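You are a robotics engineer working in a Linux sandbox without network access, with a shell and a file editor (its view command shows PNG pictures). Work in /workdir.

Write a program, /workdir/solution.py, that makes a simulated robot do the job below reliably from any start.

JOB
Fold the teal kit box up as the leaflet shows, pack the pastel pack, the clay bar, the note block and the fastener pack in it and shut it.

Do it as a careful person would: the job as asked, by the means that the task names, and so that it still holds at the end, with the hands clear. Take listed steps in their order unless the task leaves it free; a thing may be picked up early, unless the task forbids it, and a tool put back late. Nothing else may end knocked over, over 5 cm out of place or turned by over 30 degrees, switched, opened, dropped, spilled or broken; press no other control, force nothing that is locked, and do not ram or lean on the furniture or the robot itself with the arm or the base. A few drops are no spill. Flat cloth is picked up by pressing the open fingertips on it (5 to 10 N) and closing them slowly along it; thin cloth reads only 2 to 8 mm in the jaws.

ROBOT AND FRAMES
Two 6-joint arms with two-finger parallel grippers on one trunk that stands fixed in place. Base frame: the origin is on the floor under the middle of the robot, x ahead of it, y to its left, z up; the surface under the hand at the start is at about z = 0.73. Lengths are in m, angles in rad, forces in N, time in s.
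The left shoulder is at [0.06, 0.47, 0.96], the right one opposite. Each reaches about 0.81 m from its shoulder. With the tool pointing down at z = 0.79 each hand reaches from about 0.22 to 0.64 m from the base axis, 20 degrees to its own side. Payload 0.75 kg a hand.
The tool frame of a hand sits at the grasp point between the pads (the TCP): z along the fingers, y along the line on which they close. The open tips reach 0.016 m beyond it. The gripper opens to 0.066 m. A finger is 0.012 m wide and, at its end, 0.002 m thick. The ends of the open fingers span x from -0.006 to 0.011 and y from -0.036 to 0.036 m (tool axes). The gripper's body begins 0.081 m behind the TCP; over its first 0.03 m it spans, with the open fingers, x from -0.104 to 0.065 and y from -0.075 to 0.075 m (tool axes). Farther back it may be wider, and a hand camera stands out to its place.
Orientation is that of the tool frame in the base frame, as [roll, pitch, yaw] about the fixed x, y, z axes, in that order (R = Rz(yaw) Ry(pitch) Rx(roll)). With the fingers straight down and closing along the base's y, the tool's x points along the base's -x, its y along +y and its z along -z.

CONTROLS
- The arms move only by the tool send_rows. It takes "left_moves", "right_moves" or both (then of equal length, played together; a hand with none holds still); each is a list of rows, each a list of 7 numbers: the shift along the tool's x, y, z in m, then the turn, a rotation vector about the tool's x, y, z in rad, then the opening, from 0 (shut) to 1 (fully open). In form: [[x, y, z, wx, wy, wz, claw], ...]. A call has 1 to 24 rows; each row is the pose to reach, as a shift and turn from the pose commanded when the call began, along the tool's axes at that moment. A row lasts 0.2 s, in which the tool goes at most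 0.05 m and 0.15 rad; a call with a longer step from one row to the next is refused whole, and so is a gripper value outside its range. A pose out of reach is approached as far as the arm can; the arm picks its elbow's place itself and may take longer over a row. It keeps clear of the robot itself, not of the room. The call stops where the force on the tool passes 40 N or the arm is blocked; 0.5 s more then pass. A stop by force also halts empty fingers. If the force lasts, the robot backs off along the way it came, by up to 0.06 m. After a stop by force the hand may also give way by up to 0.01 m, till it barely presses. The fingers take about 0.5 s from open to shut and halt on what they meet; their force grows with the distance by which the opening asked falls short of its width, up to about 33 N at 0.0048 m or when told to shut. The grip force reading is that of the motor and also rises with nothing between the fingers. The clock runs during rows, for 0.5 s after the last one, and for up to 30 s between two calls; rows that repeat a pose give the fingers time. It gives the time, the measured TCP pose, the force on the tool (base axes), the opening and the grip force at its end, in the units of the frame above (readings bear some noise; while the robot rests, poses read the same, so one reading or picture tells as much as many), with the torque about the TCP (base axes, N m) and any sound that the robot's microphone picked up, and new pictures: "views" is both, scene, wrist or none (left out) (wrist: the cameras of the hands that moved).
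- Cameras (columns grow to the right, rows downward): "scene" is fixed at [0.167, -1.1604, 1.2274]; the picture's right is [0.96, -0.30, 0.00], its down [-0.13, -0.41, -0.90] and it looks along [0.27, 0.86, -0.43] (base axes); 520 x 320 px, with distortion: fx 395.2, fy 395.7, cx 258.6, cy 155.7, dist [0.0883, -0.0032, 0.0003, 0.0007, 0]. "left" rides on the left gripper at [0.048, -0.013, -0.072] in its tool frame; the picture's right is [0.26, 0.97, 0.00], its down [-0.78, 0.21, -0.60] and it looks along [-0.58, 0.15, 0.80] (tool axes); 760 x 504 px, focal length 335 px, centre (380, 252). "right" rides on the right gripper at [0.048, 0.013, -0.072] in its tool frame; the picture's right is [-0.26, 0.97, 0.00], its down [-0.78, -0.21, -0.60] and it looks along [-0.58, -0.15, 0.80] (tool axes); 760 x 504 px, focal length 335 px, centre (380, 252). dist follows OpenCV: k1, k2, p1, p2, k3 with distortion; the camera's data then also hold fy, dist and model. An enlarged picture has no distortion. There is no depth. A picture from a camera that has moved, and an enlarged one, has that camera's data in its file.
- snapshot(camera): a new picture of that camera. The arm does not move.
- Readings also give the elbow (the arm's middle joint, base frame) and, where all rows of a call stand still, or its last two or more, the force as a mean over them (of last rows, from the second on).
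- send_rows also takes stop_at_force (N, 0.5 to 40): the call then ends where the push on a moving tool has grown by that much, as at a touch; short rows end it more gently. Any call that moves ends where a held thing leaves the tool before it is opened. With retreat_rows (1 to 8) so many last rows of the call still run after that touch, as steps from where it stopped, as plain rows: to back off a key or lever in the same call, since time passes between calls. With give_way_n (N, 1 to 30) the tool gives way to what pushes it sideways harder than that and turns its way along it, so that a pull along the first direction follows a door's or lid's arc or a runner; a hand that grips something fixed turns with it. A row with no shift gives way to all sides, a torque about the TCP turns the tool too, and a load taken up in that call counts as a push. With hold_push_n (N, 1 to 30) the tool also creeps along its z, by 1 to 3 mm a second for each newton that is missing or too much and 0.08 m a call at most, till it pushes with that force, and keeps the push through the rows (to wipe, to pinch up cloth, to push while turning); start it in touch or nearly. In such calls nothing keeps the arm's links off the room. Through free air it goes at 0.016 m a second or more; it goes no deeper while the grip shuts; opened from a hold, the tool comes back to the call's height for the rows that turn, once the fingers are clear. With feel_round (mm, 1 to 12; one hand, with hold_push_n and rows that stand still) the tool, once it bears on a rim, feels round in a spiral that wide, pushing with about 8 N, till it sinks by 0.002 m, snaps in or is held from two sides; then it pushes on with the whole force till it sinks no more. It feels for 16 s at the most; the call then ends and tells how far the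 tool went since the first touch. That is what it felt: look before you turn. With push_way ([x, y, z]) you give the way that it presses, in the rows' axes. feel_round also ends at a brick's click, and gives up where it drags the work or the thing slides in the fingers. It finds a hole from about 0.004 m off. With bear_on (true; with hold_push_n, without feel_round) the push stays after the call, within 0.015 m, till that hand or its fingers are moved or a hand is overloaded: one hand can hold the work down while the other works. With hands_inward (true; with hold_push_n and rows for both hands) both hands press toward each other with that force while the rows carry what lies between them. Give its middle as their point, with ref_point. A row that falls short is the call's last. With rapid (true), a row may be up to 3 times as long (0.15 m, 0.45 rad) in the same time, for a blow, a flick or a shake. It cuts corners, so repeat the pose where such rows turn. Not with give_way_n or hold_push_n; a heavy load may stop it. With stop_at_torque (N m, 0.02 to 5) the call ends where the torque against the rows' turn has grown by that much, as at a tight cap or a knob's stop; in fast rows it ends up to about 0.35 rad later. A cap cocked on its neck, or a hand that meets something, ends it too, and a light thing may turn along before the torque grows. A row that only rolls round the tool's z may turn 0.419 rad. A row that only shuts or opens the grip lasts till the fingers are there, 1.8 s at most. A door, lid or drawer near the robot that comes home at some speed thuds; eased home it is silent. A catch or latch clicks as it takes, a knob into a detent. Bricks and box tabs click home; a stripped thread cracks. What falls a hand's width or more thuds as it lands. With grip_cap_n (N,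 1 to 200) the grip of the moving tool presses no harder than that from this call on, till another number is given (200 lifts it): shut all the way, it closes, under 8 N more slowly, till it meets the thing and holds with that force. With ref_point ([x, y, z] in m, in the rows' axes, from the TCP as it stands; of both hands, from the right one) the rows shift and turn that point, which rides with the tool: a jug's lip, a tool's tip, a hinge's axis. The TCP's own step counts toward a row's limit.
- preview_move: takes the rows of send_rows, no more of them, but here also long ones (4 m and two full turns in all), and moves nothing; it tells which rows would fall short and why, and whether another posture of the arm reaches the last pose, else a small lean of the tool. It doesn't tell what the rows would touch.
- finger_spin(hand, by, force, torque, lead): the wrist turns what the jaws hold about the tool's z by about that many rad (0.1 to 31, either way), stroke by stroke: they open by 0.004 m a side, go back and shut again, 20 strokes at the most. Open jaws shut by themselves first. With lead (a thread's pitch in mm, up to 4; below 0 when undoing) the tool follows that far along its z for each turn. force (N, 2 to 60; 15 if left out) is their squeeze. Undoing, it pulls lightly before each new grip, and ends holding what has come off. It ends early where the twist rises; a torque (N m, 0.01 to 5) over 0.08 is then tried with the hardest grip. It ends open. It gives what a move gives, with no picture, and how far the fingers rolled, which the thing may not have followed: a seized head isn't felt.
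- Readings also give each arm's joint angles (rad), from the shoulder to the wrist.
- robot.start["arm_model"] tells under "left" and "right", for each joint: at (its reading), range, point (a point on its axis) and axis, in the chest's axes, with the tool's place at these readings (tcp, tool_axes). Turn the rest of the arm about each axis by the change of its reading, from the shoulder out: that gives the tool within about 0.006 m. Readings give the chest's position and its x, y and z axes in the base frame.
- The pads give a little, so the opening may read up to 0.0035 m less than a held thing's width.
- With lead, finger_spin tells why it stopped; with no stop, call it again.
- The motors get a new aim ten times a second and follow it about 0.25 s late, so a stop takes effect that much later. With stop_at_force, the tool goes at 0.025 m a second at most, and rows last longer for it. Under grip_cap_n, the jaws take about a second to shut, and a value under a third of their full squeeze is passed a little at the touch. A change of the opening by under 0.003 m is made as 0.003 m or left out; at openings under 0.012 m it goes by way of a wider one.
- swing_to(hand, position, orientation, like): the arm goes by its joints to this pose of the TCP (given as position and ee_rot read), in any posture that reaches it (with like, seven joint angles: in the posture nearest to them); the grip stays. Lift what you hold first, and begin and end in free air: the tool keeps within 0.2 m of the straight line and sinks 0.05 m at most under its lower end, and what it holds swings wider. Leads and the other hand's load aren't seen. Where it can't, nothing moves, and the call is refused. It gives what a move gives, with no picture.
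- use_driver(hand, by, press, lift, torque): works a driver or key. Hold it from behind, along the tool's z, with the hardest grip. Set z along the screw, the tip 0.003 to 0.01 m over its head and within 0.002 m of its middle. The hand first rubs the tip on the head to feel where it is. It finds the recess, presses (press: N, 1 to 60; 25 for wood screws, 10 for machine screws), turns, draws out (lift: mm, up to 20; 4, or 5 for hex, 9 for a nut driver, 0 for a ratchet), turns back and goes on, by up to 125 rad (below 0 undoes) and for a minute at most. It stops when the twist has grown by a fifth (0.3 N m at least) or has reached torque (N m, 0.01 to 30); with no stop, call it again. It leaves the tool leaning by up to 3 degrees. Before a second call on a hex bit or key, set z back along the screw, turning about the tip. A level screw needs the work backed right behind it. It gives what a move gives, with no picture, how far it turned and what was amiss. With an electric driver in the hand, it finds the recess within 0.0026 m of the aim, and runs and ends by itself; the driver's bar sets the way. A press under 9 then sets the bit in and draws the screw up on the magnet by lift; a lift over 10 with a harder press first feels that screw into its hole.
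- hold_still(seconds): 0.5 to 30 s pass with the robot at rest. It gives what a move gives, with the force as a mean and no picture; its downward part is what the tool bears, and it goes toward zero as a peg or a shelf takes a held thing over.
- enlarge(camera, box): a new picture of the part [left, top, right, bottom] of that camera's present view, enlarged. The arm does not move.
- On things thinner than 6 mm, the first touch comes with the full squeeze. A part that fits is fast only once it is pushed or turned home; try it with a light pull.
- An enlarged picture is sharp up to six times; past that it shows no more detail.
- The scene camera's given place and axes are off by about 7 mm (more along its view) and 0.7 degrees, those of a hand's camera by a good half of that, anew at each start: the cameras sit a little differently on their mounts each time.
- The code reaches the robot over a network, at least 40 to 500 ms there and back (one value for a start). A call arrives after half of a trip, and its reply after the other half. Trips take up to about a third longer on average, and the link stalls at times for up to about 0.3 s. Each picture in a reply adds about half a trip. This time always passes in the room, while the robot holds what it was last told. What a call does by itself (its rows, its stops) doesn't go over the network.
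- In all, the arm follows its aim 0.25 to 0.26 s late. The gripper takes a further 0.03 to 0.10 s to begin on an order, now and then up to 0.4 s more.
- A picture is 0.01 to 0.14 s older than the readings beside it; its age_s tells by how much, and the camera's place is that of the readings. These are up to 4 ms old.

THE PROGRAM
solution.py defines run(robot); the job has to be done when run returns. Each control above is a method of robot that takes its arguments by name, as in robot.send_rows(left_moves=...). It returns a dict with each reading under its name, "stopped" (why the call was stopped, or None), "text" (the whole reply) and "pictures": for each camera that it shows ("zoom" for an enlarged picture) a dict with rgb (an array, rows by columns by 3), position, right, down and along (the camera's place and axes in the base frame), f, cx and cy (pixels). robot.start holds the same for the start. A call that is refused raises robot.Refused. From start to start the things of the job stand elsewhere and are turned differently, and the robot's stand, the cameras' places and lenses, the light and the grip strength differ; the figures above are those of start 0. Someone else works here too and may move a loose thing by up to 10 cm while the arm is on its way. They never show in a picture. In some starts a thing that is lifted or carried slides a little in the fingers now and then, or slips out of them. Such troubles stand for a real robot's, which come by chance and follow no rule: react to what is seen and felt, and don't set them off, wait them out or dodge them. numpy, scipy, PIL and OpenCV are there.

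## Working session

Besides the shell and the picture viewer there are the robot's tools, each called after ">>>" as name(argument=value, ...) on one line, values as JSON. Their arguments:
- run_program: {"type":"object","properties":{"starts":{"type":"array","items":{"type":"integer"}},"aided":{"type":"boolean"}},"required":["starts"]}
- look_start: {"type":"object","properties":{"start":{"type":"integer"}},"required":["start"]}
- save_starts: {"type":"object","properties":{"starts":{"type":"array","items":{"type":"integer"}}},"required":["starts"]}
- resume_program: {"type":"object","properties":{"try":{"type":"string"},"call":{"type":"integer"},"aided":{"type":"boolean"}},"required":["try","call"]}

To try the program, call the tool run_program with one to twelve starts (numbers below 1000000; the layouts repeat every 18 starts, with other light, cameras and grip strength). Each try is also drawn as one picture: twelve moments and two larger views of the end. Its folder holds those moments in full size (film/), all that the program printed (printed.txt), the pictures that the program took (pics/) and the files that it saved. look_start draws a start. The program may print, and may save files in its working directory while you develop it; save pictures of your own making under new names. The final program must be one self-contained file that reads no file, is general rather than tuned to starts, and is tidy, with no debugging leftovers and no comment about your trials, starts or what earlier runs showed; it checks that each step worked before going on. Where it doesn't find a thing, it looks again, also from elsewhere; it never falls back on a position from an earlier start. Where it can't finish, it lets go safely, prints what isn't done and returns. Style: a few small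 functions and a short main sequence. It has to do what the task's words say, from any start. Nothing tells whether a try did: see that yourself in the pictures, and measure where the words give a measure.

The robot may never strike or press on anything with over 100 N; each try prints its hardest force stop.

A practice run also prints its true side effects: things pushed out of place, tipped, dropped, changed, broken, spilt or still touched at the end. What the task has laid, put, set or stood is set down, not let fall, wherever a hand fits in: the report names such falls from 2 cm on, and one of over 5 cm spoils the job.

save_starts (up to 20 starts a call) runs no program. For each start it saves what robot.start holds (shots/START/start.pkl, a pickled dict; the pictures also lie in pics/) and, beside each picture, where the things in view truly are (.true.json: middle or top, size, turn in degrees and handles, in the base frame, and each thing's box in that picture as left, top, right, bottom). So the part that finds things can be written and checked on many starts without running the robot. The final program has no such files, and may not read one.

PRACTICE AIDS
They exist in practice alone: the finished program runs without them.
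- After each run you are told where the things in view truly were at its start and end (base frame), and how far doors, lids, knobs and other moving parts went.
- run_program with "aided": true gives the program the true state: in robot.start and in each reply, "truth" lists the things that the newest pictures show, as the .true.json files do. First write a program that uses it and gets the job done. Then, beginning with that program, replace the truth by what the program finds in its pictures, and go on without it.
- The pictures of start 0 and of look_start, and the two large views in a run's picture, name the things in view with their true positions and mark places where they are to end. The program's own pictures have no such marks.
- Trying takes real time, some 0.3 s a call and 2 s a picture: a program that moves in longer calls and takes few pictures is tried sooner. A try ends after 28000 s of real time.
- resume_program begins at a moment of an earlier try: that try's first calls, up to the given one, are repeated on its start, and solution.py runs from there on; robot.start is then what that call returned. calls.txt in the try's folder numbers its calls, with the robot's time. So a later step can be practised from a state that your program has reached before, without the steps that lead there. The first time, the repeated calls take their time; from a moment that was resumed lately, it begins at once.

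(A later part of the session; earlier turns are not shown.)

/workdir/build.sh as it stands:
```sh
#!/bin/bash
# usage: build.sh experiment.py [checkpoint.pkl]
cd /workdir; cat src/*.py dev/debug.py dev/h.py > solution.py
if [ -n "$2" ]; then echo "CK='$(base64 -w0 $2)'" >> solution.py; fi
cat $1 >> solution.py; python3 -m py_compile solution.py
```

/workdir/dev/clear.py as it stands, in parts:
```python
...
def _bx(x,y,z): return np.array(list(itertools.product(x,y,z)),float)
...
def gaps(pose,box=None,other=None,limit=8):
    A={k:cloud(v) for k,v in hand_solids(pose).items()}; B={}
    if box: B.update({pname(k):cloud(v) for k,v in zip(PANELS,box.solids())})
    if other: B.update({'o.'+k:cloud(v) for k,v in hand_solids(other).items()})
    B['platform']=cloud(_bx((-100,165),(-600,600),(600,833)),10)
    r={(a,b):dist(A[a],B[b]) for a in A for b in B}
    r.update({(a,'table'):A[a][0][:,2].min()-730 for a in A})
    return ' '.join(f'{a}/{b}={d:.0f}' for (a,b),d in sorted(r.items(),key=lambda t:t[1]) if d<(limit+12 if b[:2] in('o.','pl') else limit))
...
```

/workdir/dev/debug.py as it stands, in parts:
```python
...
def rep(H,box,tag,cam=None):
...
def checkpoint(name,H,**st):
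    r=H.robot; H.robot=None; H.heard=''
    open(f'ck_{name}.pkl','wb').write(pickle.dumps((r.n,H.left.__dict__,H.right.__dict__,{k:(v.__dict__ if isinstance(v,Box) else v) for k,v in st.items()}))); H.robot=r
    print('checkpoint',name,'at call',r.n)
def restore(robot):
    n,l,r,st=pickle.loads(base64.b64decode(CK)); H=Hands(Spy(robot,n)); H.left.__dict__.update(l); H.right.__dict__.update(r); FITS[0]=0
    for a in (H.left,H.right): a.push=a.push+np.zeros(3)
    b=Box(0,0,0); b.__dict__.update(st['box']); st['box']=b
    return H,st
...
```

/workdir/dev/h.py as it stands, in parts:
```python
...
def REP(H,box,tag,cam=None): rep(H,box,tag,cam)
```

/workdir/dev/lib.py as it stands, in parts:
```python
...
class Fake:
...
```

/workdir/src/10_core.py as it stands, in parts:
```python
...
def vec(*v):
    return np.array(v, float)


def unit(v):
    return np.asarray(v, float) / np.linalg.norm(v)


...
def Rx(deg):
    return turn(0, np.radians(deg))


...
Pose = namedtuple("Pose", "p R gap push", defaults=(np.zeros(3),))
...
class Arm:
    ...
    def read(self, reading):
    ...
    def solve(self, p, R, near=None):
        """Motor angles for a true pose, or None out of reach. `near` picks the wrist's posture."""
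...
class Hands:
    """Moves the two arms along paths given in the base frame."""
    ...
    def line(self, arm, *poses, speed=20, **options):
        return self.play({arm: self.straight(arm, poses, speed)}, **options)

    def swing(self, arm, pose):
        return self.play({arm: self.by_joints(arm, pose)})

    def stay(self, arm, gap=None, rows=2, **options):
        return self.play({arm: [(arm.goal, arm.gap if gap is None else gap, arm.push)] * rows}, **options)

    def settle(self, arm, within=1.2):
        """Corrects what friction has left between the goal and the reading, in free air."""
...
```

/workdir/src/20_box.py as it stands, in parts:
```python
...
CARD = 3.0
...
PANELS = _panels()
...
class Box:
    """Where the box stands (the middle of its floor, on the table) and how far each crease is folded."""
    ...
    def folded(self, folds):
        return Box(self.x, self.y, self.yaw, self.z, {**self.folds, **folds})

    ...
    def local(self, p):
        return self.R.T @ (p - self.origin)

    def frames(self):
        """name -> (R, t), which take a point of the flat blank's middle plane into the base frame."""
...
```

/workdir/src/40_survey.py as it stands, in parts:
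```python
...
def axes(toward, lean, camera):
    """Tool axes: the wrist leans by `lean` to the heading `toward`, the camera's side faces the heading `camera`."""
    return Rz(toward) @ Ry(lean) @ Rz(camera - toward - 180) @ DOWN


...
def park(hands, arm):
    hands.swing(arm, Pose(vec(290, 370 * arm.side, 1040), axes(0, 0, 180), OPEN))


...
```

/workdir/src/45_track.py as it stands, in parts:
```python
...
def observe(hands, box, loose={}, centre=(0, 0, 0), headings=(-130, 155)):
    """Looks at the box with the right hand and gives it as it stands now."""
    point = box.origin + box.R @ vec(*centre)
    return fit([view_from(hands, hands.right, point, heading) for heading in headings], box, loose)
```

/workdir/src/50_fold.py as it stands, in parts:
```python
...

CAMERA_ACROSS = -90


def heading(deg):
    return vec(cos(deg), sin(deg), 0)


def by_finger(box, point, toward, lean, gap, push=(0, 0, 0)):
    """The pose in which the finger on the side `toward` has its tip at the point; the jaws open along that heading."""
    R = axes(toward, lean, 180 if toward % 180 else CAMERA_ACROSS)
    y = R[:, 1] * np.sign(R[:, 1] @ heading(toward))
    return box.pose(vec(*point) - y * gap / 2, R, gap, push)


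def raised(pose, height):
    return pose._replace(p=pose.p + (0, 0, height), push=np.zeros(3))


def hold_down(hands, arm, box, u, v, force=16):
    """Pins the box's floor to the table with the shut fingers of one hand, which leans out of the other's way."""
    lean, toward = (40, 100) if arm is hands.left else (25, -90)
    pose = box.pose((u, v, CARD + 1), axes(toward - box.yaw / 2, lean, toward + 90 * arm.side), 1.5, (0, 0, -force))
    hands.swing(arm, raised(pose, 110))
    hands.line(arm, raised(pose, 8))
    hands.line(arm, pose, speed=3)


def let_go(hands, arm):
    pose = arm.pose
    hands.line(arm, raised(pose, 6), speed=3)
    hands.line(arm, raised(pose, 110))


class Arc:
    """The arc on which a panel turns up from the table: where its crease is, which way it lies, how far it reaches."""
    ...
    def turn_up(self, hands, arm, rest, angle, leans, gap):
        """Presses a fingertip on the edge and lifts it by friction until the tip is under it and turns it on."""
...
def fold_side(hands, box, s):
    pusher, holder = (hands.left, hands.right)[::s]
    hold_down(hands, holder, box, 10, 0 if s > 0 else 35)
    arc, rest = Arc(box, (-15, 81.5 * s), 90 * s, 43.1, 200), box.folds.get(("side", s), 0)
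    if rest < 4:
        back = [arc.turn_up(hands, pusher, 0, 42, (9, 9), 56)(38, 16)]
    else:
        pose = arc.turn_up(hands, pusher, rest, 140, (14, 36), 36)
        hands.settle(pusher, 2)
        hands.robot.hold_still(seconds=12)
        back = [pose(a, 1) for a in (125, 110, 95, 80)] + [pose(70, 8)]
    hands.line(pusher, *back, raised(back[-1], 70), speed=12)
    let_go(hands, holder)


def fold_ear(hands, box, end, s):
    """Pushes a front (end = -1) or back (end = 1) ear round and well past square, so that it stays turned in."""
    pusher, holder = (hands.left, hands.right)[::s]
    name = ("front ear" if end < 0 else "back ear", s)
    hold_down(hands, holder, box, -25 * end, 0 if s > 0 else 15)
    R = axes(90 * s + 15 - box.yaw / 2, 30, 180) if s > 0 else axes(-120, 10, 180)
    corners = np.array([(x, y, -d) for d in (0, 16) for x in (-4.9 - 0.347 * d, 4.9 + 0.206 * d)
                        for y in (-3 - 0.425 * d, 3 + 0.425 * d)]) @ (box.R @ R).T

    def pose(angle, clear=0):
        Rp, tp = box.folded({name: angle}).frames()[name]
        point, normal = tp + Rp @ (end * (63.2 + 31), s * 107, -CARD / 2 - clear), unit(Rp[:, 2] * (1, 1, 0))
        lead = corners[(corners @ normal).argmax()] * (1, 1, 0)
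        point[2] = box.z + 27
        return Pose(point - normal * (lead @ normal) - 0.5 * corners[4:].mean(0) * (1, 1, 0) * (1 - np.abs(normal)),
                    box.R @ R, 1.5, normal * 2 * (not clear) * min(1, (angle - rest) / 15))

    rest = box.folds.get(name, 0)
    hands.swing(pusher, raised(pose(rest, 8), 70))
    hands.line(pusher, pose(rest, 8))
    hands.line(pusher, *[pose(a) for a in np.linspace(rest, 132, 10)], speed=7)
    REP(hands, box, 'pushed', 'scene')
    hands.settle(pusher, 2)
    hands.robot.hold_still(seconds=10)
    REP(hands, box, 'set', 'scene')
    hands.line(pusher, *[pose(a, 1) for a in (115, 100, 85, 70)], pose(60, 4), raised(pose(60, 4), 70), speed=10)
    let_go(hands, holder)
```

```bash
cd /workdir && cat dev/debug.py dev/h.py dev/e14.py dev/clear.py dev/lib.py
```

```text
# ---- development only
import pickle, base64, time, re, zlib
np.set_printoptions(precision=1,suppress=True,linewidth=200)
def DEBUG(*a): print(*[round(float(x),2) if isinstance(x,(float,np.floating)) else x for x in a])
class Spy:
    def __init__(s,robot,n=0):
        s._r=robot; s.start=robot.start; s.Refused=robot.Refused; s.n=n; s.truth={}; s.last=robot.start; s._note(robot.start)
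    def _note(s,r):
        for t in r.get('truth') or []: s.truth[t['name'].replace('teal kit box ','')]=dict(t,n=s.n)
        for l in r['text'].split('\n'):
            if not re.match(r'(clock|left_|right_|chest|left joints|right joints|stops so far|every row|taken)',l) and l.strip() and 'times; it has' not in l: print('   !',s.n,l[:200])
    def __getattr__(s,k):
        def f(**kw):
            r=getattr(s._r,k)(**kw); s.n+=1; s._note(r)
            if 'clock' in r: s.last=r
            return r
        return f
def short(n): return ''.join(w[0] for w in n.split()).upper() if n not in('lid','lid flap','front wall','back wall','wall top','inner wall') else n.split()[-1] if n in('lid flap','wall top') else n.split()[0]
def rep(H,box,tag,cam=None):
    S=H.robot
    if cam: S.snapshot(camera=cam)
    t=S.truth.get('teal kit box'); o=f"[{S.n}] {tag}: "
    o+=' '.join(f"{short(k)}={v['now']:.0f}"+('?' if v['n']<S.n else '') for k,v in sorted(S.truth.items()) if 'now' in v and abs(v['now'])>1)
    if t: o+=' box(%.0f %.0f %.0f y%.0f t%.0f)'%(*(np.array(t['centre'])*1000-box.origin),t['yaw']+90-box.yaw,t['tilt'])
    for a in (H.left,H.right):
        p=a.tip(a.q)[0]; e=box.R.T@(p-a.tip(a.goal)[0]); p=box.local(p)
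        if p[2]<110: o+=' |%s %.0f %.0f %.1f e %.1f %.1f %.1f F %.0f %.0f %.0f w%.1f g%.0f'%(a.name[0],*p,*e,*(box.R.T@a.force),a.width,getattr(a,'grip',0))
    print(o)
def checkpoint(name,H,**st):
    r=H.robot; H.robot=None; H.heard=''
    open(f'ck_{name}.pkl','wb').write(pickle.dumps((r.n,H.left.__dict__,H.right.__dict__,{k:(v.__dict__ if isinstance(v,Box) else v) for k,v in st.items()}))); H.robot=r
    print('checkpoint',name,'at call',r.n)
def restore(robot):
    n,l,r,st=pickle.loads(base64.b64decode(CK)); H=Hands(Spy(robot,n)); H.left.__dict__.update(l); H.right.__dict__.update(r); FITS[0]=0
    for a in (H.left,H.right): a.push=a.push+np.zeros(3)
    b=Box(0,0,0); b.__dict__.update(st['box']); st['box']=b
    return H,st
def true_box(S):
    t=S.truth['teal kit box']; return Box(t['centre'][0]*1000,t['centre'][1]*1000,t['yaw']+90)
def shot(H,box,arm,name):
    v=View(H,arm); im=np.ascontiguousarray(v.rgb.astype(np.uint8)); cam=v.camera()
    for c in box.solids():
        if ((c-cam.t)@cam.R[:,2]).min()>5: cv2.polylines(im,[np.round((project(cam,c[len(c)//2:])-.5)*8).astype(np.int32)],True,(255,60,60),1,cv2.LINE_AA,shift=3)
    cv2.imwrite(name+'.png',im[...,::-1]); return v
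def zoom(H,box,p=(0,0,20),half=110):
    c=H.robot.start['pictures'].get('scene') if H.robot.start.get('pictures') and 'scene' in H.robot.start['pictures'] else None
    if c is None:
        if not hasattr(H,'_sc'): H._sc=H.robot.snapshot(camera='scene')['pictures']['scene']
        c=H._sc
    q=((box.origin+box.R@vec(*p))/1000-c['position'])@np.array([c['right'],c['down'],c['along']]).T
    x,y=q[:2]/q[2]*c['f']+(c['cx'],c['cy']); w=half/1000/q[2]*c['f']
    H.robot.enlarge(camera='scene',box=[int(max(0,x-w*1.6)),int(max(0,y-w)),int(min(520,x+w*1.6)),int(min(320,y+w))])
FITS=[0]
def overlay(v,box):
    im=np.ascontiguousarray(v.rgb.astype(np.uint8)); cam=v.camera()
    for c in box.solids():
        if ((c-cam.t)@cam.R[:,2]).min()>5: cv2.polylines(im,[np.round((project(cam,(c[len(c)//2:]+c[:len(c)//2])/2)-.5)*8).astype(np.int32)],True,(255,60,60),1,cv2.LINE_AA,shift=3)
    return im
def pname(k): return k if isinstance(k,str) else short(('left ' if k[1]>0 else 'right ')+k[0].replace('wing','lid wing'))
def DEBUG_FIT(views,box,loose,found,r):
    FITS[0]+=1; n=FITS[0]
    print(f'  fit{n}: {found.x:.1f} {found.y:.1f} {found.yaw:.1f}',' '.join(f'{pname(k)}={a:.0f}~{found.doubt[k]:.0f}' for k,a in found.folds.items() if k in loose or abs(a)>2),f'n={found.support}/{len(r)}')
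    if globals().get('OFFLINE'): return
    cv2.imwrite(f'fit{n:02d}.jpg',np.hstack([overlay(v,found) for v in views])[...,::-1])
    pickle.dump(([(cv2.imencode('.png',v.rgb.round().astype(np.uint8))[1],tuple(v.camera())) for v in views],box.__dict__,loose),open(f'fit{n:02d}.pkl','wb'))
LOG=[]
def DEBUG_LOG(H,r):
    for a in (H.left,H.right): LOG.append((a.name,a.q,a.refine(a.sent[0]+a.sent[1]@TIP,a.sent[1],a.q),a.goal,a.force,vec(*r[a.name+'_ft_torque'])))
    pickle.dump(LOG,open('log.pkl','wb'))
def shifted(pose,d): return pose._replace(p=pose.p+d)
def now(H,k): return H.robot.truth[k]['now']
def REP(H,box,tag,cam=None): rep(H,box,tag,cam)
def look(H,box,loose):
    park(H,H.left); box=observe(H,box,loose); rep(H,box,'seen'); park(H,H.right); return box
def run(robot):
    H,st=restore(robot); box=st['box']; L,Rr=H.left,H.right
    park(H,Rr)
    for s in (-1,1):
        for i in range(4):
            fold_side(H,box,s); box=look(H,box,{('side',s):(0,120)})
            if box.folds['side',s]>76: break
    checkpoint('side',H,box=box)
    for s in (-1,1):
        fold_ear(H,box,-1,s); box=look(H,box,{('front ear',s):(-12,120),('side',s):(60,100)})
    checkpoint('ears',H,box=box)
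exec(open('/workdir/dev/lib.py').read())
from scipy.spatial import ConvexHull
import itertools
def _bx(x,y,z): return np.array(list(itertools.product(x,y,z)),float)
def hand_solids(pose):
    S={'rail':_bx((-30,30),(-75,75),(-111,-78)),'mount':_bx((-104,-30),(-35,35),(-150,-95)),'cam':_bx((28,72),(-38,38),(-105,-60)),'wrist':_bx((-35,35),(-35,35),(-220,-111))}
    for s in (1,-1):
        P=[]
        for d,dd in ((0,0),(62,62),(94,62)):
            P+=[(x,s*(pose.gap/2+y),15.8-d) for x in (-1.5-.347*dd,8.3+.206*dd) for y in (.094*dd,2.3+.425*dd)]
        S['f+' if s>0 else 'f-']=np.array(P)
    return {k:(v-TIP)@pose.R.T+pose.p for k,v in S.items()}
def cloud(c,step=2.5):
    h=ConvexHull(c); out=[]
    for i,j in {tuple(sorted(e)) for t in h.simplices for e in itertools.combinations(t,2)}:
        n=int(np.linalg.norm(c[i]-c[j])/step)+2; out.append(c[i]+np.linspace(0,1,n)[:,None]*(c[j]-c[i]))
    return np.vstack(out),np.unique(h.equations.round(6),axis=0)
def dist(a,b):
    return min((a[0]@b[1][:,:3].T+b[1][:,3]).max(1).min(),(b[0]@a[1][:,:3].T+a[1][:,3]).max(1).min())
def gaps(pose,box=None,other=None,limit=8):
    A={k:cloud(v) for k,v in hand_solids(pose).items()}; B={}
    if box: B.update({pname(k):cloud(v) for k,v in zip(PANELS,box.solids())})
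    if other: B.update({'o.'+k:cloud(v) for k,v in hand_solids(other).items()})
    B['platform']=cloud(_bx((-100,165),(-600,600),(600,833)),10)
    r={(a,b):dist(A[a],B[b]) for a in A for b in B}
    r.update({(a,'table'):A[a][0][:,2].min()-730 for a in A})
    return ' '.join(f'{a}/{b}={d:.0f}' for (a,b),d in sorted(r.items(),key=lambda t:t[1]) if d<(limit+12 if b[:2] in('o.','pl') else limit))
def render(items,name='m.png',centre=(380,-150,790),scale=1.1):
    """items: list of (box,[poses]); three orthographic views each"""
    rows=[]
    for box,poses in items:
        sol=[(v,(150,150,0)) for v in box.solids()]+[(v,c) for p,c in zip(poses,((60,60,220),(220,90,60),(60,160,60))) for v in hand_solids(p).values()]
        ims=[]
        for ax,up in (((0,-1,0),(1,0,0)),((1,0,0),(0,0,1)),((0,-1,0),(0,0,1))):
            im=np.full((380,500,3),255,np.uint8); M=np.array([ax,-vec(*up)]).T; dep=np.cross(ax,up)
            for v,c in sorted(sol,key=lambda s:(s[0]@dep).mean()):
                h=cv2.convexHull(np.round((v-centre)@M*scale+(250,190 if up[0] else 270)).astype(np.int32)); o=im.copy(); cv2.fillConvexPoly(o,h,c); im=cv2.addWeighted(o,.35,im,.65,0); cv2.polylines(im,[h],True,c,1,cv2.LINE_AA)
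            ims.append(im)
        rows.append(np.hstack(ims))
    cv2.imwrite(name,np.vstack(rows))
import glob
for _f in sorted(glob.glob('/workdir/src/*.py'))+['/workdir/dev/debug.py']: exec(compile(open(_f).read(),_f,'exec'))
class Fake:
    def __init__(s,start): s.start=pickle.load(open(f'/workdir/shots/{start}/start.pkl','rb'))
def layout(s):
    import json
    t={}
    for c in ('scene','left','right'): t.update({x['name']:x for x in json.load(open(f'/workdir/shots/{s}/pics/000_{c}.true.json'))['things']})
    b=t['teal kit box']; return Box(b['centre'][0]*1000,b['centre'][1]*1000,b['yaw']+90),t
```

```bash
cd /workdir && ls runs/026_start7 runs/026_start7/pics | head -60; sed -n 135,150p runs/026_start7/calls.txt; cat runs/026_start7/printed.txt | cut -c1-220 | tail -32
```

```text
runs/026_start7:
calls.txt
ck_ears.pkl
ck_side.pkl
film
film.png
fit01.jpg
fit01.pkl
fit02.jpg
fit02.pkl
fit03.jpg
fit03.pkl
fit04.jpg
fit04.pkl
fit05.jpg
fit05.pkl
fit06.jpg
fit06.pkl
log.pkl
pics
printed.txt
solution.py

runs/026_start7/pics:
069_right.json
069_right.png
082_scene.json
082_scene.png
090_right.json
090_right.png
094_right.json
094_right.png
110_scene.json
110_scene.png
120_right.json
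120_right.png
123_right.json
123_right.png
138_scene.json
138_scene.png
146_right.json
146_right.png
149_right.json
149_right.png
164_scene.json
164_scene.png
173_right.json
173_right.png
177_right.json
177_right.png
186_scene.json
186_scene.png
191_scene.json
191_scene.png
198_right.json
198_right.png
202_right.json
202_right.png
211_scene.json
211_scene.png
135 304.6 s send_rows
136 309.2 s send_rows
137 311.9 s send_rows
138 313.3 s send_rows
139 313.8 s snapshot
140 317.6 s send_rows
141 318.9 s send_rows
142 319.4 s snapshot
143 323.1 s send_rows
144 327.8 s send_rows
145 329.9 s send_rows
146 331.4 s send_rows
147 334.1 s send_rows
148 335.8 s send_rows
149 340.1 s send_rows
150 340.7 s snapshot
[59] preload:  box(-6 -4 -0 y0 t0) |l 7 34 3.6 e -3.2 -0.8 -0.4 F -4 9 26 w0.3 g0 |r -16 -97 4.2 e -0.9 0.1 -0.2 F -4 -16 5 w57.9 g6
[61] turned: RS=44 box(-6 -4 -0 y0 t0) |l 7 34 3.6 e -3.1 -0.8 -0.4 F -3 8 25 w0.3 g0 |r -16 -86 33.3 e -1.2 0.8 -0.3 F -3 -15 2 w57.9 g6
  fit1: 340.7 -149.7 5.8 RS=19~1 n=274/340
[71] seen: RS=18 box(-6 -2 -0 y0 t0)
[82] preload:  box(-5 -3 -0 y0 t0) |l 9 35 3.7 e -0.8 -0.2 -0.3 F -5 10 26 w1.0 g0 |r -16 -107 4.2 e -1.2 -6.8 -1.0 F -11 -19 16 w37.8 g6
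[84] turned: RBE=-11 RFE=-11 RS=140 box(-5 -3 -0 y0 t0) |l 9 35 3.7 e -0.8 -0.3 -0.3 F -3 10 25 w0.6 g0 |r -15 -47 32.5 e 0.3 -0.3 1.2 F -1 -6 12 w35.8 g0
  fit2: 340.5 -149.3 5.6 RS=85~1 n=251/322
[95] seen: RS=84 box(-6 -2 -0 y0 t0)
[106] preload: RS=84 box(-6 -2 -0 y0 t0) |l -17 95 4.5 e -2.2 -1.6 0.1 F -5 26 5 w57.3 g6 |r 8 -2 2.9 e -1.6 -2.2 -1.1 F -7 -6 24 w1.0 g0
[108] turned: LS=38 RS=84 box(-5 -2 -0 y0 t0) |l -17 87 30.1 e -2.3 0.2 -3.5 F -5 27 6 w57.6 g7 |r 8 -2 2.8 e -1.6 -2.3 -1.2 F -7 -7 24 w1.0 g0
  fit3: 340.9 -148.8 5.7 LS=16~1 RS=85~1 n=236/307
[118] seen: LS=15 RS=84 box(-5 -2 -0 y0 t0)
[129] preload: LS=15 RS=84 box(-5 -1 -0 y0 t0) |l -16 102 4.3 e -0.6 -0.1 -0.7 F -5 19 9 w36.5 g4 |r 8 -1 2.6 e -2.3 -1.2 -1.4 F -4 -6 23 w0.0 g0
[131] turned: LBE=-9 LFE=-9 LS=139 RS=84 box(-5 -1 -0 y0 t0) |l -15 47 31.1 e 0.0 0.6 -0.2 F 1 4 11 w35.8 g1 |r 8 -1 2.6 e -2.2 -1.2 -1.4 F -4 -4 22 w0.0 g0
  fit4: 340.9 -146.2 5.7 LS=89~1 RS=84~1 n=215/307
[142] seen: LS=84 RS=84 box(-5 -4 1 y0 t0)
checkpoint side at call 143
[150] pushed: LS=83 RBE=-6 RFE=-5 RS=137 box(-3 0 -0 y-1 t0) |l 24 14 3.5 e -1.5 -1.1 -0.5 F -2 7 23 w0.6 g0 |r -57 -58 24.9 e -2.7 -8.4 -2.1 F -9 -9 7 w0.3 g0
[155] set: LS=83 RBE=-11 RFE=-11 RS=139 box(-3 0 -0 y-1 t0) |l 24 14 3.6 e -1.4 -1.2 -0.4 F -3 7 23 w0.6 g0 |r -50 -50 28.2 e 4.2 -0.9 1.2 F 4 -4 -1 w0.0 g0
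  fit5: 341.1 -140.1 5.0 LS=87~1 RS=86~1 RFE=0~1 n=247/323
[165] seen: LS=83 RS=84 box(-5 -2 -0 y-0 t0)
[173] pushed: back=3 front=-10 inner=4 LBE=-3? LFE=15 LS=126 RS=84 top=3 box(6 -8 3 y6 t2) |l -86 43 27.3 e -28.9 -2.9 0.3 F -14 21 10 w1.3 g0 |r 35 -7 5.2 e 9.6 -7.0 1.2 F -0 -6 22 w0.3 g0
   ! 175 stopped in row 2 (right hand): the force on the tool passed its limit at 40 N (the readings are from after the stop); the commanded pose is now the measured one
[177] set: LBE=-1 LFE=4 LS=86 RS=84 box(16 -23 1 y16 t0) |l -63 45 24.8 e 0.0 0.0 0.0 F -0 1 0 w1.9 g0 |r 40 -10 3.8 e 0.0 0.0 0.0 F -0 0 -2 w0.6 g0
  fit6: 364.6 -164.8 22.4 LS=86~1 LFE=6~1 RS=87~1 n=244/285
[187] seen: LBE=-1 LFE=4 LS=84 RS=84 box(-6 -2 -0 y-0 t0)
checkpoint ears at call 188
```

View /workdir/start0/pics/000_scene.png

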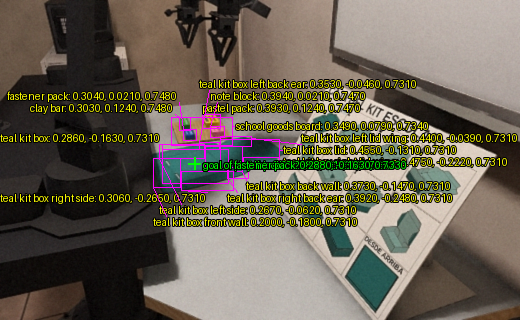

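```bash
cd /workdir && python3 - <<'E'
import re
s=open('src/50_fold.py').read()
s=s[:s.index('def fold_ear')]+'''def on_panel(box, name, point, fingers, camera, gap):
    """The pose that straddles a panel; the point and the directions of fingers and camera are those on the flat blank."""
    R, t = box.frames()[name]
    z = unit((*fingers, 0))
    y = unit(np.cross(z, (*camera, 0)))
    return Pose(t + R @ vec(*point, 0), R @ np.array([np.cross(y, z), y, z]).T, gap)


def backed(pose, distance):
    return pose._replace(p=pose.p - distance * pose.R[:, 2], push=np.zeros(3))


def pinch(hands, arm, pose):
    """Comes down over the card with the jaws as open as in the pose, and shuts them on it."""
    hands.swing(arm, backed(pose, 80))
    hands.line(arm, backed(pose, 35))
    hands.settle(arm)
    hands.line(arm, pose, speed=10)
    hands.stay(arm, 0, 3)


def release(hands, arm, gap):
    hands.stay(arm, gap, 2)
    hands.line(arm, backed(arm.pose, 80))


def ear_grip(box, end, s, angle, gap):
    name = ("front ear" if end < 0 else "back ear", s)
    return on_panel(box.folded({name: angle}), name, (end * 100, s * 104), (0, -s), (-s, 0), gap)


def fold_ear(hands, box, end, s):
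    """Twists a front (end = -1) or back (end = 1) ear well past square, so that it stays turned in."""
    arm, rest = hands.right, box.folds.get(("front ear" if end < 0 else "back ear", s), 0)
    pinch(hands, arm, ear_grip(box, end, s, rest, 26))
    REP(hands, box, 'pinched', 'scene')
    hands.line(arm, *[ear_grip(box, end, s, a, 0) for a in np.linspace(rest, 142, 12)])
    REP(hands, box, 'twisted', 'scene')
    hands.robot.hold_still(seconds=12)
    hands.line(arm, *[ear_grip(box, end, s, a, 0) for a in np.linspace(142, 86, 6)])
    release(hands, arm, 22)
    REP(hands, box, 'released', 'scene')
'''
s=s.replace('''def hold_down(hands, arm, box, u, v, force=16):
    """Pins the box's floor to the table with the shut fingers of one hand, which leans out of the other's way."""
    lean, toward = (40, 100) if arm is hands.left else (25, -90)
    pose = box.pose((u, v, CARD + 1), axes(toward - box.yaw / 2, lean, toward + 90 * arm.side), 1.5, (0, 0, -force))
''','''def pressing(box, u, v, toward, lean, camera, force=16):
    return box.pose((u, v, CARD + 1), axes(toward, lean, camera), 1.5, (0, 0, -force))


def hold_down(hands, arm, pose):
    """Pins the card to the table with the shut fingers."""
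''')
s=s.replace("hold_down(hands, holder, box, 10, 0 if s > 0 else 35)","hold_down(hands, holder, pressing(box, 10, 0, -90, 25, 180) if s > 0 else pressing(box, 10, 35, 100, 40, 190))")
open('src/50_fold.py','w').write(s)
E
cat > dev/c1.py <<'E'
exec(open('/workdir/dev/clear.py').read())
H=Hands(Fake(7))
box=Box(341,-149,5.7,folds={('side',1):84,('side',-1):84})
for hold in (pressing(box,150,40,110,45,20),pressing(box,135,40,110,45,200)):
  print('hold',H.left.solve(hold.p,hold.R) is not None, gaps(hold,box))
  for s in (-1,1):
    for a in (0,50,100,142):
        p=ear_grip(box,-1,s,a,3.2); q=H.right.solve(p.p,p.R)
        print(s,a,None if q is None else np.degrees(q[[2,5]]).round(),gaps(p,box.folded({('front ear',s):a}),hold))
E
python3 dev/c1.py
```

```text
hold True f-/LBE=-6 f-/lid=-1 f+/lid=2 f-/table=2 f+/table=5
-1 0 [ 137. -148.] f-/RFE=0 f+/RFE=0
-1 50 [130. -94.] f+/RFE=0 f-/RFE=0 rail/platform=15
-1 100 [123. -46.] f+/RFE=0 f-/RFE=0
-1 142 [121.  -8.] f-/RFE=0 f+/RFE=0 f-/RS=4
1 0 [95. 64.] cam/platform=-5 f-/LFE=0 f+/LFE=0 mount/o.mount=4
1 50 [99. 11.] f+/LFE=0 f-/LFE=0 mount/o.mount=10 cam/platform=11 rail/platform=13
1 100 [ 97. -42.] f+/LFE=0 f-/LFE=0 rail/o.mount=1
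1 142 [ 91. -86.] rail/o.mount=-13 cam/o.mount=-8 f-/LFE=0 f+/LFE=0 f-/LS=3 wrist/o.mount=8 f-/o.mount=16
hold True f+/LBE=-10 cam/LS=-5 f+/lid=-1 cam/LBE=-0 f-/lid=2 f+/table=2 f-/table=5
-1 0 [ 137. -148.] f-/RFE=0 f+/RFE=0
-1 50 [130. -94.] f+/RFE=0 f-/RFE=0 rail/platform=15
-1 100 [123. -46.] f+/RFE=0 f-/RFE=0
-1 142 [121.  -8.] f-/RFE=0 f+/RFE=0 f-/RS=4
1 0 [95. 64.] cam/platform=-5 f-/LFE=0 f+/LFE=0
1 50 [99. 11.] f+/LFE=0 f-/LFE=0 cam/platform=11 rail/platform=13
1 100 [ 97. -42.] f+/LFE=0 f-/LFE=0
1 142 [ 91. -86.] f-/LFE=0 f+/LFE=0 f-/LS=3 cam/o.cam=9
```

```bash
cd /workdir && python3 - <<'E'
s=open('src/50_fold.py').read()
s=s.replace("(end * 100, s * 104), (0, -s), (-s, 0), gap)","(end * 102, s * 106), (0.17 * end, -s), (-s, 0), gap)")
s=s.replace("np.linspace(rest, 142, 12)","np.linspace(rest, 140, 12)").replace("np.linspace(142, 86, 6)","np.linspace(140, 86, 6)")
s+='''

def carry(hands, box, x, y):
    """Slides the box by its right side to a place, square to the robot."""
    def grip(f, gap):
        moved = Box(box.x + f * (x - box.x), box.y + f * (y - box.y), (1 - f) * box.yaw, box.z, box.folds)
        return on_panel(moved, ("side", -1), (0, -104), (0, 1), (-1, 0), gap)

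    pinch(hands, hands.right, grip(0, 26))
    hands.line(hands.right, grip(0.5, 0), grip(1, 0), speed=12)
    release(hands, hands.right, 22)
    return Box(x, y, 0, box.z, box.folds)
'''
open('src/50_fold.py','w').write(s)
E
cat > dev/c1.py <<'E'
exec(open('/workdir/dev/clear.py').read())
H=Hands(Fake(7))
for b in ((341,-149,5.7),(325,-190,0)):
  box=Box(*b,folds={('side',1):84,('side',-1):84})
  hold=pressing(box,160,93,120,36,30)
  print('hold',H.left.solve(hold.p,hold.R) is not None, gaps(hold,box,limit=15))
  for s in (-1,1):
    for a in (0,50,100,140):
        p=ear_grip(box,-1,s,a,3.2); q=H.right.solve(p.p,p.R)
        print(s,a,None if q is None else np.degrees(q[[2,5]]).round(),gaps(p,box.folded({('front ear',s):a}),hold))
E
python3 dev/c1.py
```

```text
hold True f-/LLW=-1 f+/LLW=1 f-/table=2 f+/table=4 f+/lid=8 f-/lid=9
-1 0 [ 131. -158.] f-/RFE=0 f+/RFE=0
-1 50 [ 130. -117.] f+/RFE=0 f-/RFE=0
-1 100 [129. -68.] f+/RFE=0 f-/RFE=0
-1 140 [128. -17.] f+/RFE=0 f-/RFE=0 f-/RS=4
1 0 [90. 55.] mount/o.mount=-8 f-/LFE=0 f+/LFE=0 cam/platform=6
1 50 [90.  9.] mount/o.mount=-8 f+/LFE=0 f-/LFE=0 cam/platform=16 rail/platform=17
1 100 [ 90. -36.] f+/LFE=0 f-/LFE=0 rail/o.mount=7
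1 140 [ 90. -74.] rail/o.mount=-2 f+/LFE=0 f-/LFE=0 f-/LS=2 mount/platform=12 cam/o.mount=17
hold True f-/LLW=-1 f+/LLW=1 f-/table=2 f+/table=4 f+/lid=8 f-/lid=9
-1 0 [ 140. -158.] f-/RFE=0 f+/RFE=0
-1 50 [ 139. -118.] f+/RFE=0 f-/RFE=0 rail/platform=16
-1 100 [138. -70.] f+/RFE=0 f-/RFE=0
-1 140 [138. -16.] f+/RFE=0 f-/RFE=0 f-/RS=4
1 0 [99. 58.] mount/o.mount=-8 f-/LFE=0 f+/LFE=0 cam/platform=5
1 50 [99. 13.] mount/o.mount=-8 f+/LFE=0 f-/LFE=0 cam/platform=12 rail/platform=16
1 100 [ 99. -32.] f+/LFE=0 f-/LFE=0 rail/o.mount=7 rail/platform=20
1 140 [ 99. -68.] rail/o.mount=-2 f+/LFE=0 f-/LFE=0 f-/LS=2 mount/platform=10 cam/o.mount=17
```

```bash
cd /workdir && sed -i 's/pressing(box,160,93,120,36,30)/pressing(box,170,93,115,38,205)/' dev/c1.py && python3 dev/c1.py | grep -v '^-1' && cat > dev/e15.py <<'E'
def look(H,box,loose):
    park(H,H.left); box=observe(H,box,loose); rep(H,box,'seen'); return box
def run(robot):
    H,st=restore(robot); box=st['box']; L,Rr=H.left,H.right
    box=Box(340.7,-148.8,5.7,box.z,{('side',1):84,('side',-1):84})
    hold_down(H,L,pressing(box,170,93,115,38,205,10))
    for s in (-1,1):
        fold_ear(H,box,-1,s); box=box.folded({('front ear',s):80})
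    let_go(H,L)
    box=look(H,box,{('front ear',s):(30,100) for s in (1,-1)})
    checkpoint('ears',H,box=box)
    box=carry(H,box,400,-140)
    box=look(H,box,{})
    checkpoint('moved',H,box=box)
E
./build.sh dev/e15.py runs/026_start7/ck_side.pkl
```

```text
hold True f+/LLW=-1 f-/LLW=1 f+/table=2 f-/table=4 f-/lid=8 f+/lid=10
1 0 [90. 55.] f-/LFE=0 f+/LFE=0 cam/platform=6
1 50 [90.  9.] f+/LFE=0 f-/LFE=0 cam/platform=16 rail/platform=17
1 100 [ 90. -36.] f+/LFE=0 f-/LFE=0
1 140 [ 90. -74.] f+/LFE=0 f-/LFE=0 f-/LS=2 mount/platform=12
hold False f+/LLW=-1 f-/LLW=1 f+/table=2 f-/table=4 f-/lid=8 f+/lid=10
1 0 [99. 58.] f-/LFE=0 f+/LFE=0 cam/platform=5
1 50 [99. 13.] f+/LFE=0 f-/LFE=0 cam/platform=12 rail/platform=16
1 100 [ 99. -32.] f+/LFE=0 f-/LFE=0 rail/platform=20
1 140 [ 99. -68.] f+/LFE=0 f-/LFE=0 f-/LS=2 mount/platform=10
```

>>> resume_program(try="runs/026_start7", call=143, aided=true)

```text
start 7: the program ran to its end; ended at 453 s after 54 calls; force stops 0; side effects: none; picture: runs/027_start7/film.png
truly, at the start (base frame, m): teal kit box middle [0.335, -0.153, 0.731], turned -84.0 degrees; pastel pack middle [0.423, 0.202, 0.747], turned -82.0 degrees; teal kit box inside top [0.337, -0.152, 0.733], turned -84.0 degrees; clay bar middle [0.333, 0.19, 0.748], turned -82.0 degrees; note block middle [0.436, 0.1, 0.747], turned -82.0 degrees; fastener pack middle [0.347, 0.088, 0.748], turned -82.0 degrees; school goods board middle [0.384, 0.151, 0.734], turned -82.0 degrees; teal kit box left front ear middle [0.235, -0.06, 0.731], turned to -0.0 degrees (shut 90.0, open 0.0); teal kit box left side middle [0.325, -0.05, 0.731], turned to 0.0 degrees (shut 90.0, open 0.0); teal kit box front wall middle [0.248, -0.162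, 0.731], turned to -0.0 degrees (shut 90.0, open 0.0); teal kit box wall top middle [0.223, -0.164, 0.731], turned to -0.0 degrees (shut 90.0, open 0.0); teal kit box inner wall middle [0.198, -0.167, 0.731], turned to -0.0 degrees (shut 90.0, open 0.0); teal kit box left back ear middle [0.412, -0.041, 0.731], turned to 0.0 degrees (shut 90.0, open 0.0); teal kit box left lid wing middle [0.499, -0.042, 0.731], turned to 0.0 degrees (shut 90.0, open 0.0); teal kit box back wall middle [0.423, -0.143, 0.731], turned to -0.0 degrees (shut 90.0, open 0.0); teal kit box right front ear middle [0.256, -0.265, 0.731], turned to -0.0 degrees (shut 90.0, open 0.0)
truly, at the end (base frame, m): teal kit box middle [0.395, -0.142, 0.732], turned -90.0 degrees; pastel pack middle [0.423, 0.202, 0.747], turned -82.0 degrees; teal kit box inside top [0.397, -0.142, 0.733], turned -90.0 degrees; clay bar middle [0.333, 0.19, 0.748], turned -82.0 degrees; note block middle [0.436, 0.1, 0.747], turned -82.0 degrees; fastener pack middle [0.347, 0.088, 0.748], turned -82.0 degrees; teal kit box left front ear middle [0.329, -0.086, 0.756], turned to 83.3 degrees (shut 90.0, open 0.0); teal kit box wall top middle [0.282, -0.143, 0.732], turned to -0.0 degrees (shut 90.0, open 0.0); teal kit box front wall middle [0.307, -0.143, 0.732], turned to 0.4 degrees (shut 90.0, open 0.0); teal kit box inner wall middle [0.257, -0.143, 0.732], turned to -0.0 degrees (shut 90.0, open 0.0); teal kit box right front ear middle [0.329, -0.2, 0.756], turned to 83.2 degrees (shut 90.0, open 0.0); teal kit box left side middle [0.395, -0.059, 0.753], turned to 84.1 degrees (shut 90.0, open 0.0); teal kit box right side middle [0.395, -0.226, 0.753], turned to 83.3 degrees (shut 90.0, open 0.0); teal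 kit box left back ear middle [0.482, -0.058, 0.753], turned to -0.3 degrees (shut 90.0, open 0.0); teal kit box back wall middle [0.483, -0.142, 0.732], turned to -0.2 degrees (shut 90.0, open 0.0); teal kit box right back ear middle [0.483, -0.226, 0.753], turned to -0.5 degrees (shut 90.0, open 0.0)
truly, parts that move: teal kit box left front ear turns from 90 (shut) to 0 (open) degrees: -0 at the start, -13.9 to 139.9 on the way, 83.3 at the end; teal kit box left side turns from 90 (shut) to 0 (open) degrees: 0 at the start, 0 to 141 on the way, 84.1 at the end; teal kit box front wall turns from 90 (shut) to 0 (open) degrees: -0 at the start, -0 to 0.5 on the way, 0.4 at the end; teal kit box wall top turns from 90 (shut) to 0 (open) degrees: -0 at the start, -0 to -0 on the way, -0 at the end; teal kit box inner wall turns from 90 (shut) to 0 (open) degrees: -0 at the start, -0 to -0 on the way, -0 at the end; teal kit box left back ear turns from 90 (shut) to 0 (open) degrees: 0 at the start, -13.8 to 0.1 on the way, -0.3 at the end; teal kit box left lid wing turns from 90 (shut) to 0 (open) degrees: 0 at the start, -0.1 to 0.7 on the way, -0 at the end; teal kit box back wall turns from 90 (shut) to 0 (open) degrees: -0 at the start, -1 to 0.1 on the way, -0.2 at the end
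[155] pinched: LS=84? RS=84 box(-4 -2 1 y0 t0) |l 170 92 3.0 e -0.3 -1.2 -1.0 F -1 3 14 w1.3 g0 |r -102 -84 26.3 e 0.3 -0.0 0.4 F 2 -1 6 w1.9 g32
[157] twisted: LS=84? RFE=139 RS=82 box(-5 -1 2 y0 t1) |l 170 92 3.0 e -0.3 -1.5 -1.0 F -2 2 13 w1.3 g0 |r -28 -56 31.9 e 5.1 2.9 3.4 F -0 0 2 w1.9 g33
[162] released: LS=84? RFE=83 RS=83 box(-4 -2 1 y0 t0) |l 170 91 3.2 e -0.3 -1.7 -0.8 F 0 2 13 w1.0 g0 |r -66 -66 107.7 e -0.5 1.0 0.7 F -1 -0 -4 w21.8 g0
[167] pinched: LS=83 RFE=83? RS=83? box(-4 -2 1 y0 t0) |l 170 91 3.1 e -0.4 -1.8 -0.9 F -1 1 12 w1.0 g0 |r -101 83 26.4 e 0.6 -0.8 0.5 F 1 -2 5 w1.9 g33
[169] twisted: LFE=140 LS=85 RFE=83 RS=83? box(-4 -2 1 y0 t0) |l 170 91 3.1 e -0.4 -1.8 -0.9 F -1 3 13 w1.0 g0 |r -31 57 29.4 e 2.7 -2.2 1.0 F 3 3 -1 w1.9 g34
[174] released: LFE=83 LS=84 RFE=83? RS=83? box(-5 -1 1 y0 t0) |l 170 91 3.1 e -0.4 -1.9 -0.9 F -0 0 13 w1.0 g0 |r -64 67 107.7 e 0.6 -0.2 0.8 F 1 -0 -4 w21.8 g0
  fit1: 340.7 -147.2 6.2 LS=86~1 LFE=80~12 RS=84~1 RFE=81~12 n=254/293
[183] seen: LFE=83 LS=84 RFE=83 RS=83 box(-6 -2 1 y-0 t0)
checkpoint ears at call 183
  fit2: 400.7 -139.9 0.2 LS=87~1 LFE=80~3 RS=84~1 RFE=81~3 n=268/318
[197] seen: LFE=83 LS=84 RFE=83 RS=83 box(-6 -2 1 y-0 t0)
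checkpoint moved at call 197
```

View /workdir/runs/027_start7/fit02.jpg

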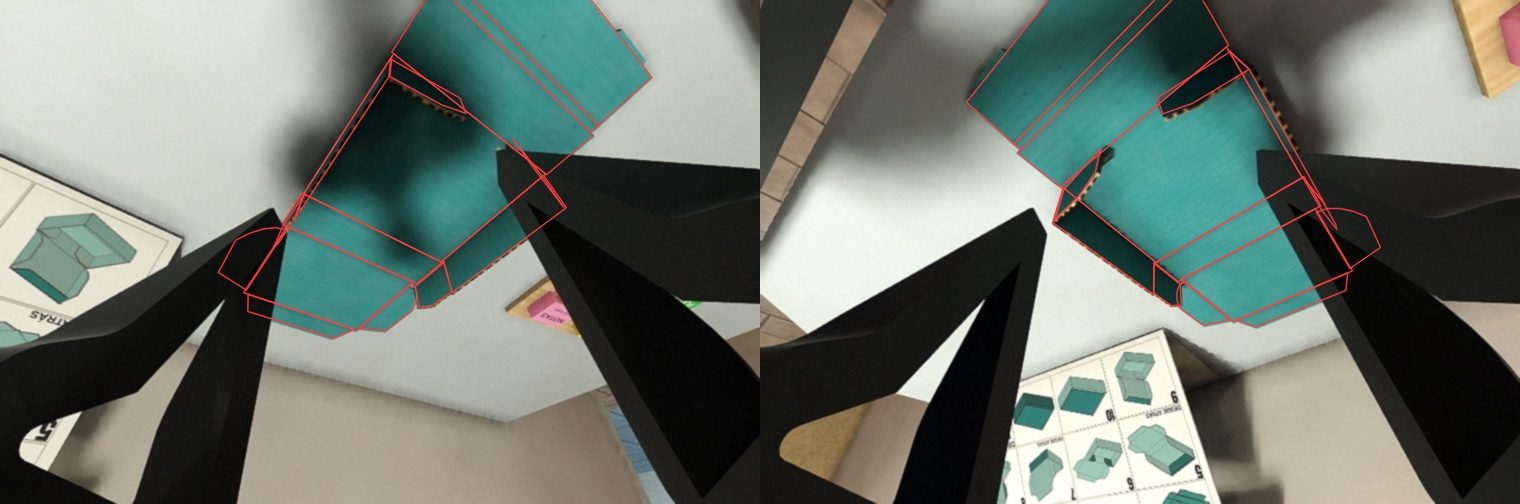

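```bash
cd /workdir && cat >> src/50_fold.py <<'E'


def chord(box, name, point, crease, toward):
    """Length and slope of the line from a crease on the table to a point of the blank."""
    R, t = box.frames()[name]
    d = box.local(t + R @ vec(*point, 0)) - vec(*crease, CARD / 2)
    return np.hypot(d @ heading(toward), d[2]), np.degrees(np.arctan2(d[2], d @ heading(toward)))


def on_inner_wall(box, folds, radius, finger, lean, gap, force=0, clear=0):
    """The near (180) or the far (0) fingertip on the inner wall's outer face, `radius` from its crease."""
    R, t = box.folded(dict(zip(("front", "top", "inner"), folds))).frames()["inner"]
    point, normal = box.local(t + R @ vec(-116.3 - radius, -25, -CARD / 2 - clear)), box.R.T @ R[:, 2]
    return by_finger(box, point, finger, lean if finger else -lean, gap, force * normal)


def raise_front(hands, box):
    reach, rest = chord(box, "inner", (-157, 0), (-66.5, 0), 180)
    arc, arm = Arc(box, (-66.5, -25), 180, reach, 260), hands.right
    if rest < 4:
        back = [arc.turn_up(hands, arm, 0, 40, (6, 9), 60)(36, 14)]
    else:
        arc.turn_up(hands, arm, rest, 98, (9, 22), 60)
        rolled = [((91, 25, 20), 3), ((91, 40, 30), 6), ((91, 55, 45), 7)]
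        for folds, force in rolled:
            hands.line(arm, on_inner_wall(box, folds, 28, 180, 22, 60, force), speed=10)
            REP(hands, box, str(folds), 'scene')
        hands.robot.hold_still(seconds=10)
        back = [on_inner_wall(box, folds, 28, 180, 22, 60, 0, 3) for folds in ((85, 40, 35), (65, 30, 25), (45, 25, 20))]
    hands.line(arm, *back, raised(back[-1], 60), speed=12)
E
cat >> dev/h.py <<'E'
TN={'front':'front wall','top':'wall top','inner':'inner wall','back':'back wall','lid':'lid','flap':'lid flap'}
def tname(k): return TN.get(k) if isinstance(k,str) else ('left ' if k[1]>0 else 'right ')+k[0].replace('wing','lid wing')
def told(H,box,cam='scene'):
    if cam: H.robot.snapshot(camera=cam)
    T=H.robot.truth
    return box.folded({k:T[tname(k)]['now'] for k in PANELS if tname(k) in T and T[tname(k)]['n']>=H.robot.n-12})
def look(H,box,loose={},**k):
    park(H,H.left); box=observe(H,box,loose,**k); rep(H,box,'seen'); return box
E
cat > dev/c1.py <<'E'
exec(open('/workdir/dev/clear.py').read())
H=Hands(Fake(7))
box=Box(400,-140,0,folds={('side',1):84,('side',-1):84,('front ear',1):83,('front ear',-1):83})
for hold in (pressing(box,30,5,95,40,5),pressing(box,30,5,95,40,185),pressing(box,30,0,80,40,-10)):
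  print('hold',H.left.solve(hold.p,hold.R) is not None, gaps(hold,box,limit=8))
  arc=Arc(box,(-66.5,-25),180,90.5,260)
  P=[arc.pose(0,0,6,60,clear=5),arc.pose(15,15,9,60),arc.pose(50,15,13,60),arc.pose(98,15,22,60),on_inner_wall(box,(91,55,45),28,180,22,60),on_inner_wall(box,(53,30,25),30,0,20,50),on_inner_wall(box,(90,60,40),32,0,20,43),on_inner_wall(box,(90,90,90),32,0,0,10)]
  for p in P: print('  ',box.local(p.p),H.right.solve(p.p,p.R) is not None,gaps(p,None,hold,4))
E
python3 dev/c1.py
```

```text
hold False cam/LS=-5 cam/LBE=-3 f-/floor=-1 f+/floor=1 f-/table=2 f-/LS=4 f+/table=4 rail/LS=6
   [-132.2  -25.     3.1] True f+/table=-0 rail/platform=15
   [-121.   -25.    13.6] True 
   [-92.  -25.   62.3] True 
   [-29.7 -25.   87.7] True f-/o.rail=12
   [ -4.6 -25.   55.7] True mount/o.mount=-6 f-/o.rail=4 mount/o.wrist=7 rail/o.rail=13 mount/o.rail=16
   [-108.9  -25.    63. ] True 
   [-49.1 -25.   36.5] True mount/o.mount=-9 rail/o.rail=11
   [-63.3 -25.   12.6] True mount/o.mount=-21 rail/o.rail=-3 mount/o.wrist=12
hold False cam/LS=-1 f+/floor=-1 f-/floor=1 f+/table=2 f+/LS=3 f-/table=4 rail/LS=6
   [-132.2  -25.     3.1] True f+/table=-0 rail/platform=15
   [-121.   -25.    13.6] True 
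   [-92.  -25.   62.3] True 
   [-29.7 -25.   87.7] True f-/o.rail=13
   [ -4.6 -25.   55.7] True f-/o.rail=4 mount/o.wrist=9 rail/o.rail=14 f+/o.cam=16 mount/o.rail=16
   [-108.9  -25.    63. ] True 
   [-49.1 -25.   36.5] True rail/o.rail=12
   [-63.3 -25.   12.6] True rail/o.rail=-3 mount/o.cam=2 f-/o.cam=12 rail/o.cam=15
hold False f-/floor=-1 f+/floor=1 f-/table=2 rail/LS=3 rail/LBE=3 f+/table=4 cam/LBE=5 f-/LS=5 cam/LS=6
   [-132.2  -25.     3.1] True f+/table=-0 rail/platform=15
   [-121.   -25.    13.6] True 
   [-92.  -25.   62.3] True 
   [-29.7 -25.   87.7] True f-/o.rail=15
   [ -4.6 -25.   55.7] True f-/o.rail=4 mount/o.mount=7 rail/o.rail=15
   [-108.9  -25.    63. ] True 
   [-49.1 -25.   36.5] True mount/o.mount=7 rail/o.rail=14
   [-63.3 -25.   12.6] True mount/o.mount=-13 rail/o.rail=-2
```

```bash
cd /workdir && python3 - <<'E'
s=open('src/50_fold.py').read()
s=s.replace("R = axes(toward, lean, 180 if toward % 180 else CAMERA_ACROSS)","R = axes(toward, lean, 180) if toward % 180 else Rx(16) @ axes(toward, lean, -90)").replace("CAMERA_ACROSS = -90\n\n\n","")
open('src/50_fold.py','w').write(s)
s=open('dev/clear.py').read()
s=s.replace("'cam':_bx((28,72),(-38,38),(-105,-60))","'cam':np.array([(x,y,z) for x,z in ((65,-59),(78,-78),(45,-103),(32,-84)) for y in (-36,36)],float)")
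open('dev/clear.py','w').write(s)
s=open('dev/c1.py').read()
s=s.replace("(pressing(box,30,5,95,40,5),pressing(box,30,5,95,40,185),pressing(box,30,0,80,40,-10))","(pressing(box,25,35,100,33,100),)").replace("Box(400","Box(395")
open('dev/c1.py','w').write(s)
E
python3 dev/c1.py; cat > dev/e16.py <<'E'
def run(robot):
    H,st=restore(robot); box=st['box']; L,Rr=H.left,H.right
    box=box.folded({('side',1):84}); park(H,Rr)
    hold_down(H,L,pressing(box,25,35,100,35,100))
    raise_front(H,box); box=told(H,box); rep(H,box,'after1')
    raise_front(H,box); box=told(H,box); rep(H,box,'after2')
    checkpoint('hooked',H,box=box)
E
./build.sh dev/e16.py runs/027_start7/ck_moved.pkl
```

```text
hold True f+/floor=-1 f-/floor=-1 f+/LS=-1 f+/table=1 f-/table=1 f-/LS=3
   [-132.2  -25.9    3. ] True f+/table=-2 rail/platform=10
   [-121.   -26.3   13.4] True rail/platform=15
   [-92.  -26.9  62.1] True 
   [-29.7 -28.1  87.3] True f-/o.mount=16
   [ -4.6 -28.1  55.3] True mount/o.mount=2
   [-108.9  -22.6   63.3] True 
   [-49.1 -23.   36.8] True rail/o.mount=15
   [-63.3 -25.   12.6] True mount/o.mount=15
```

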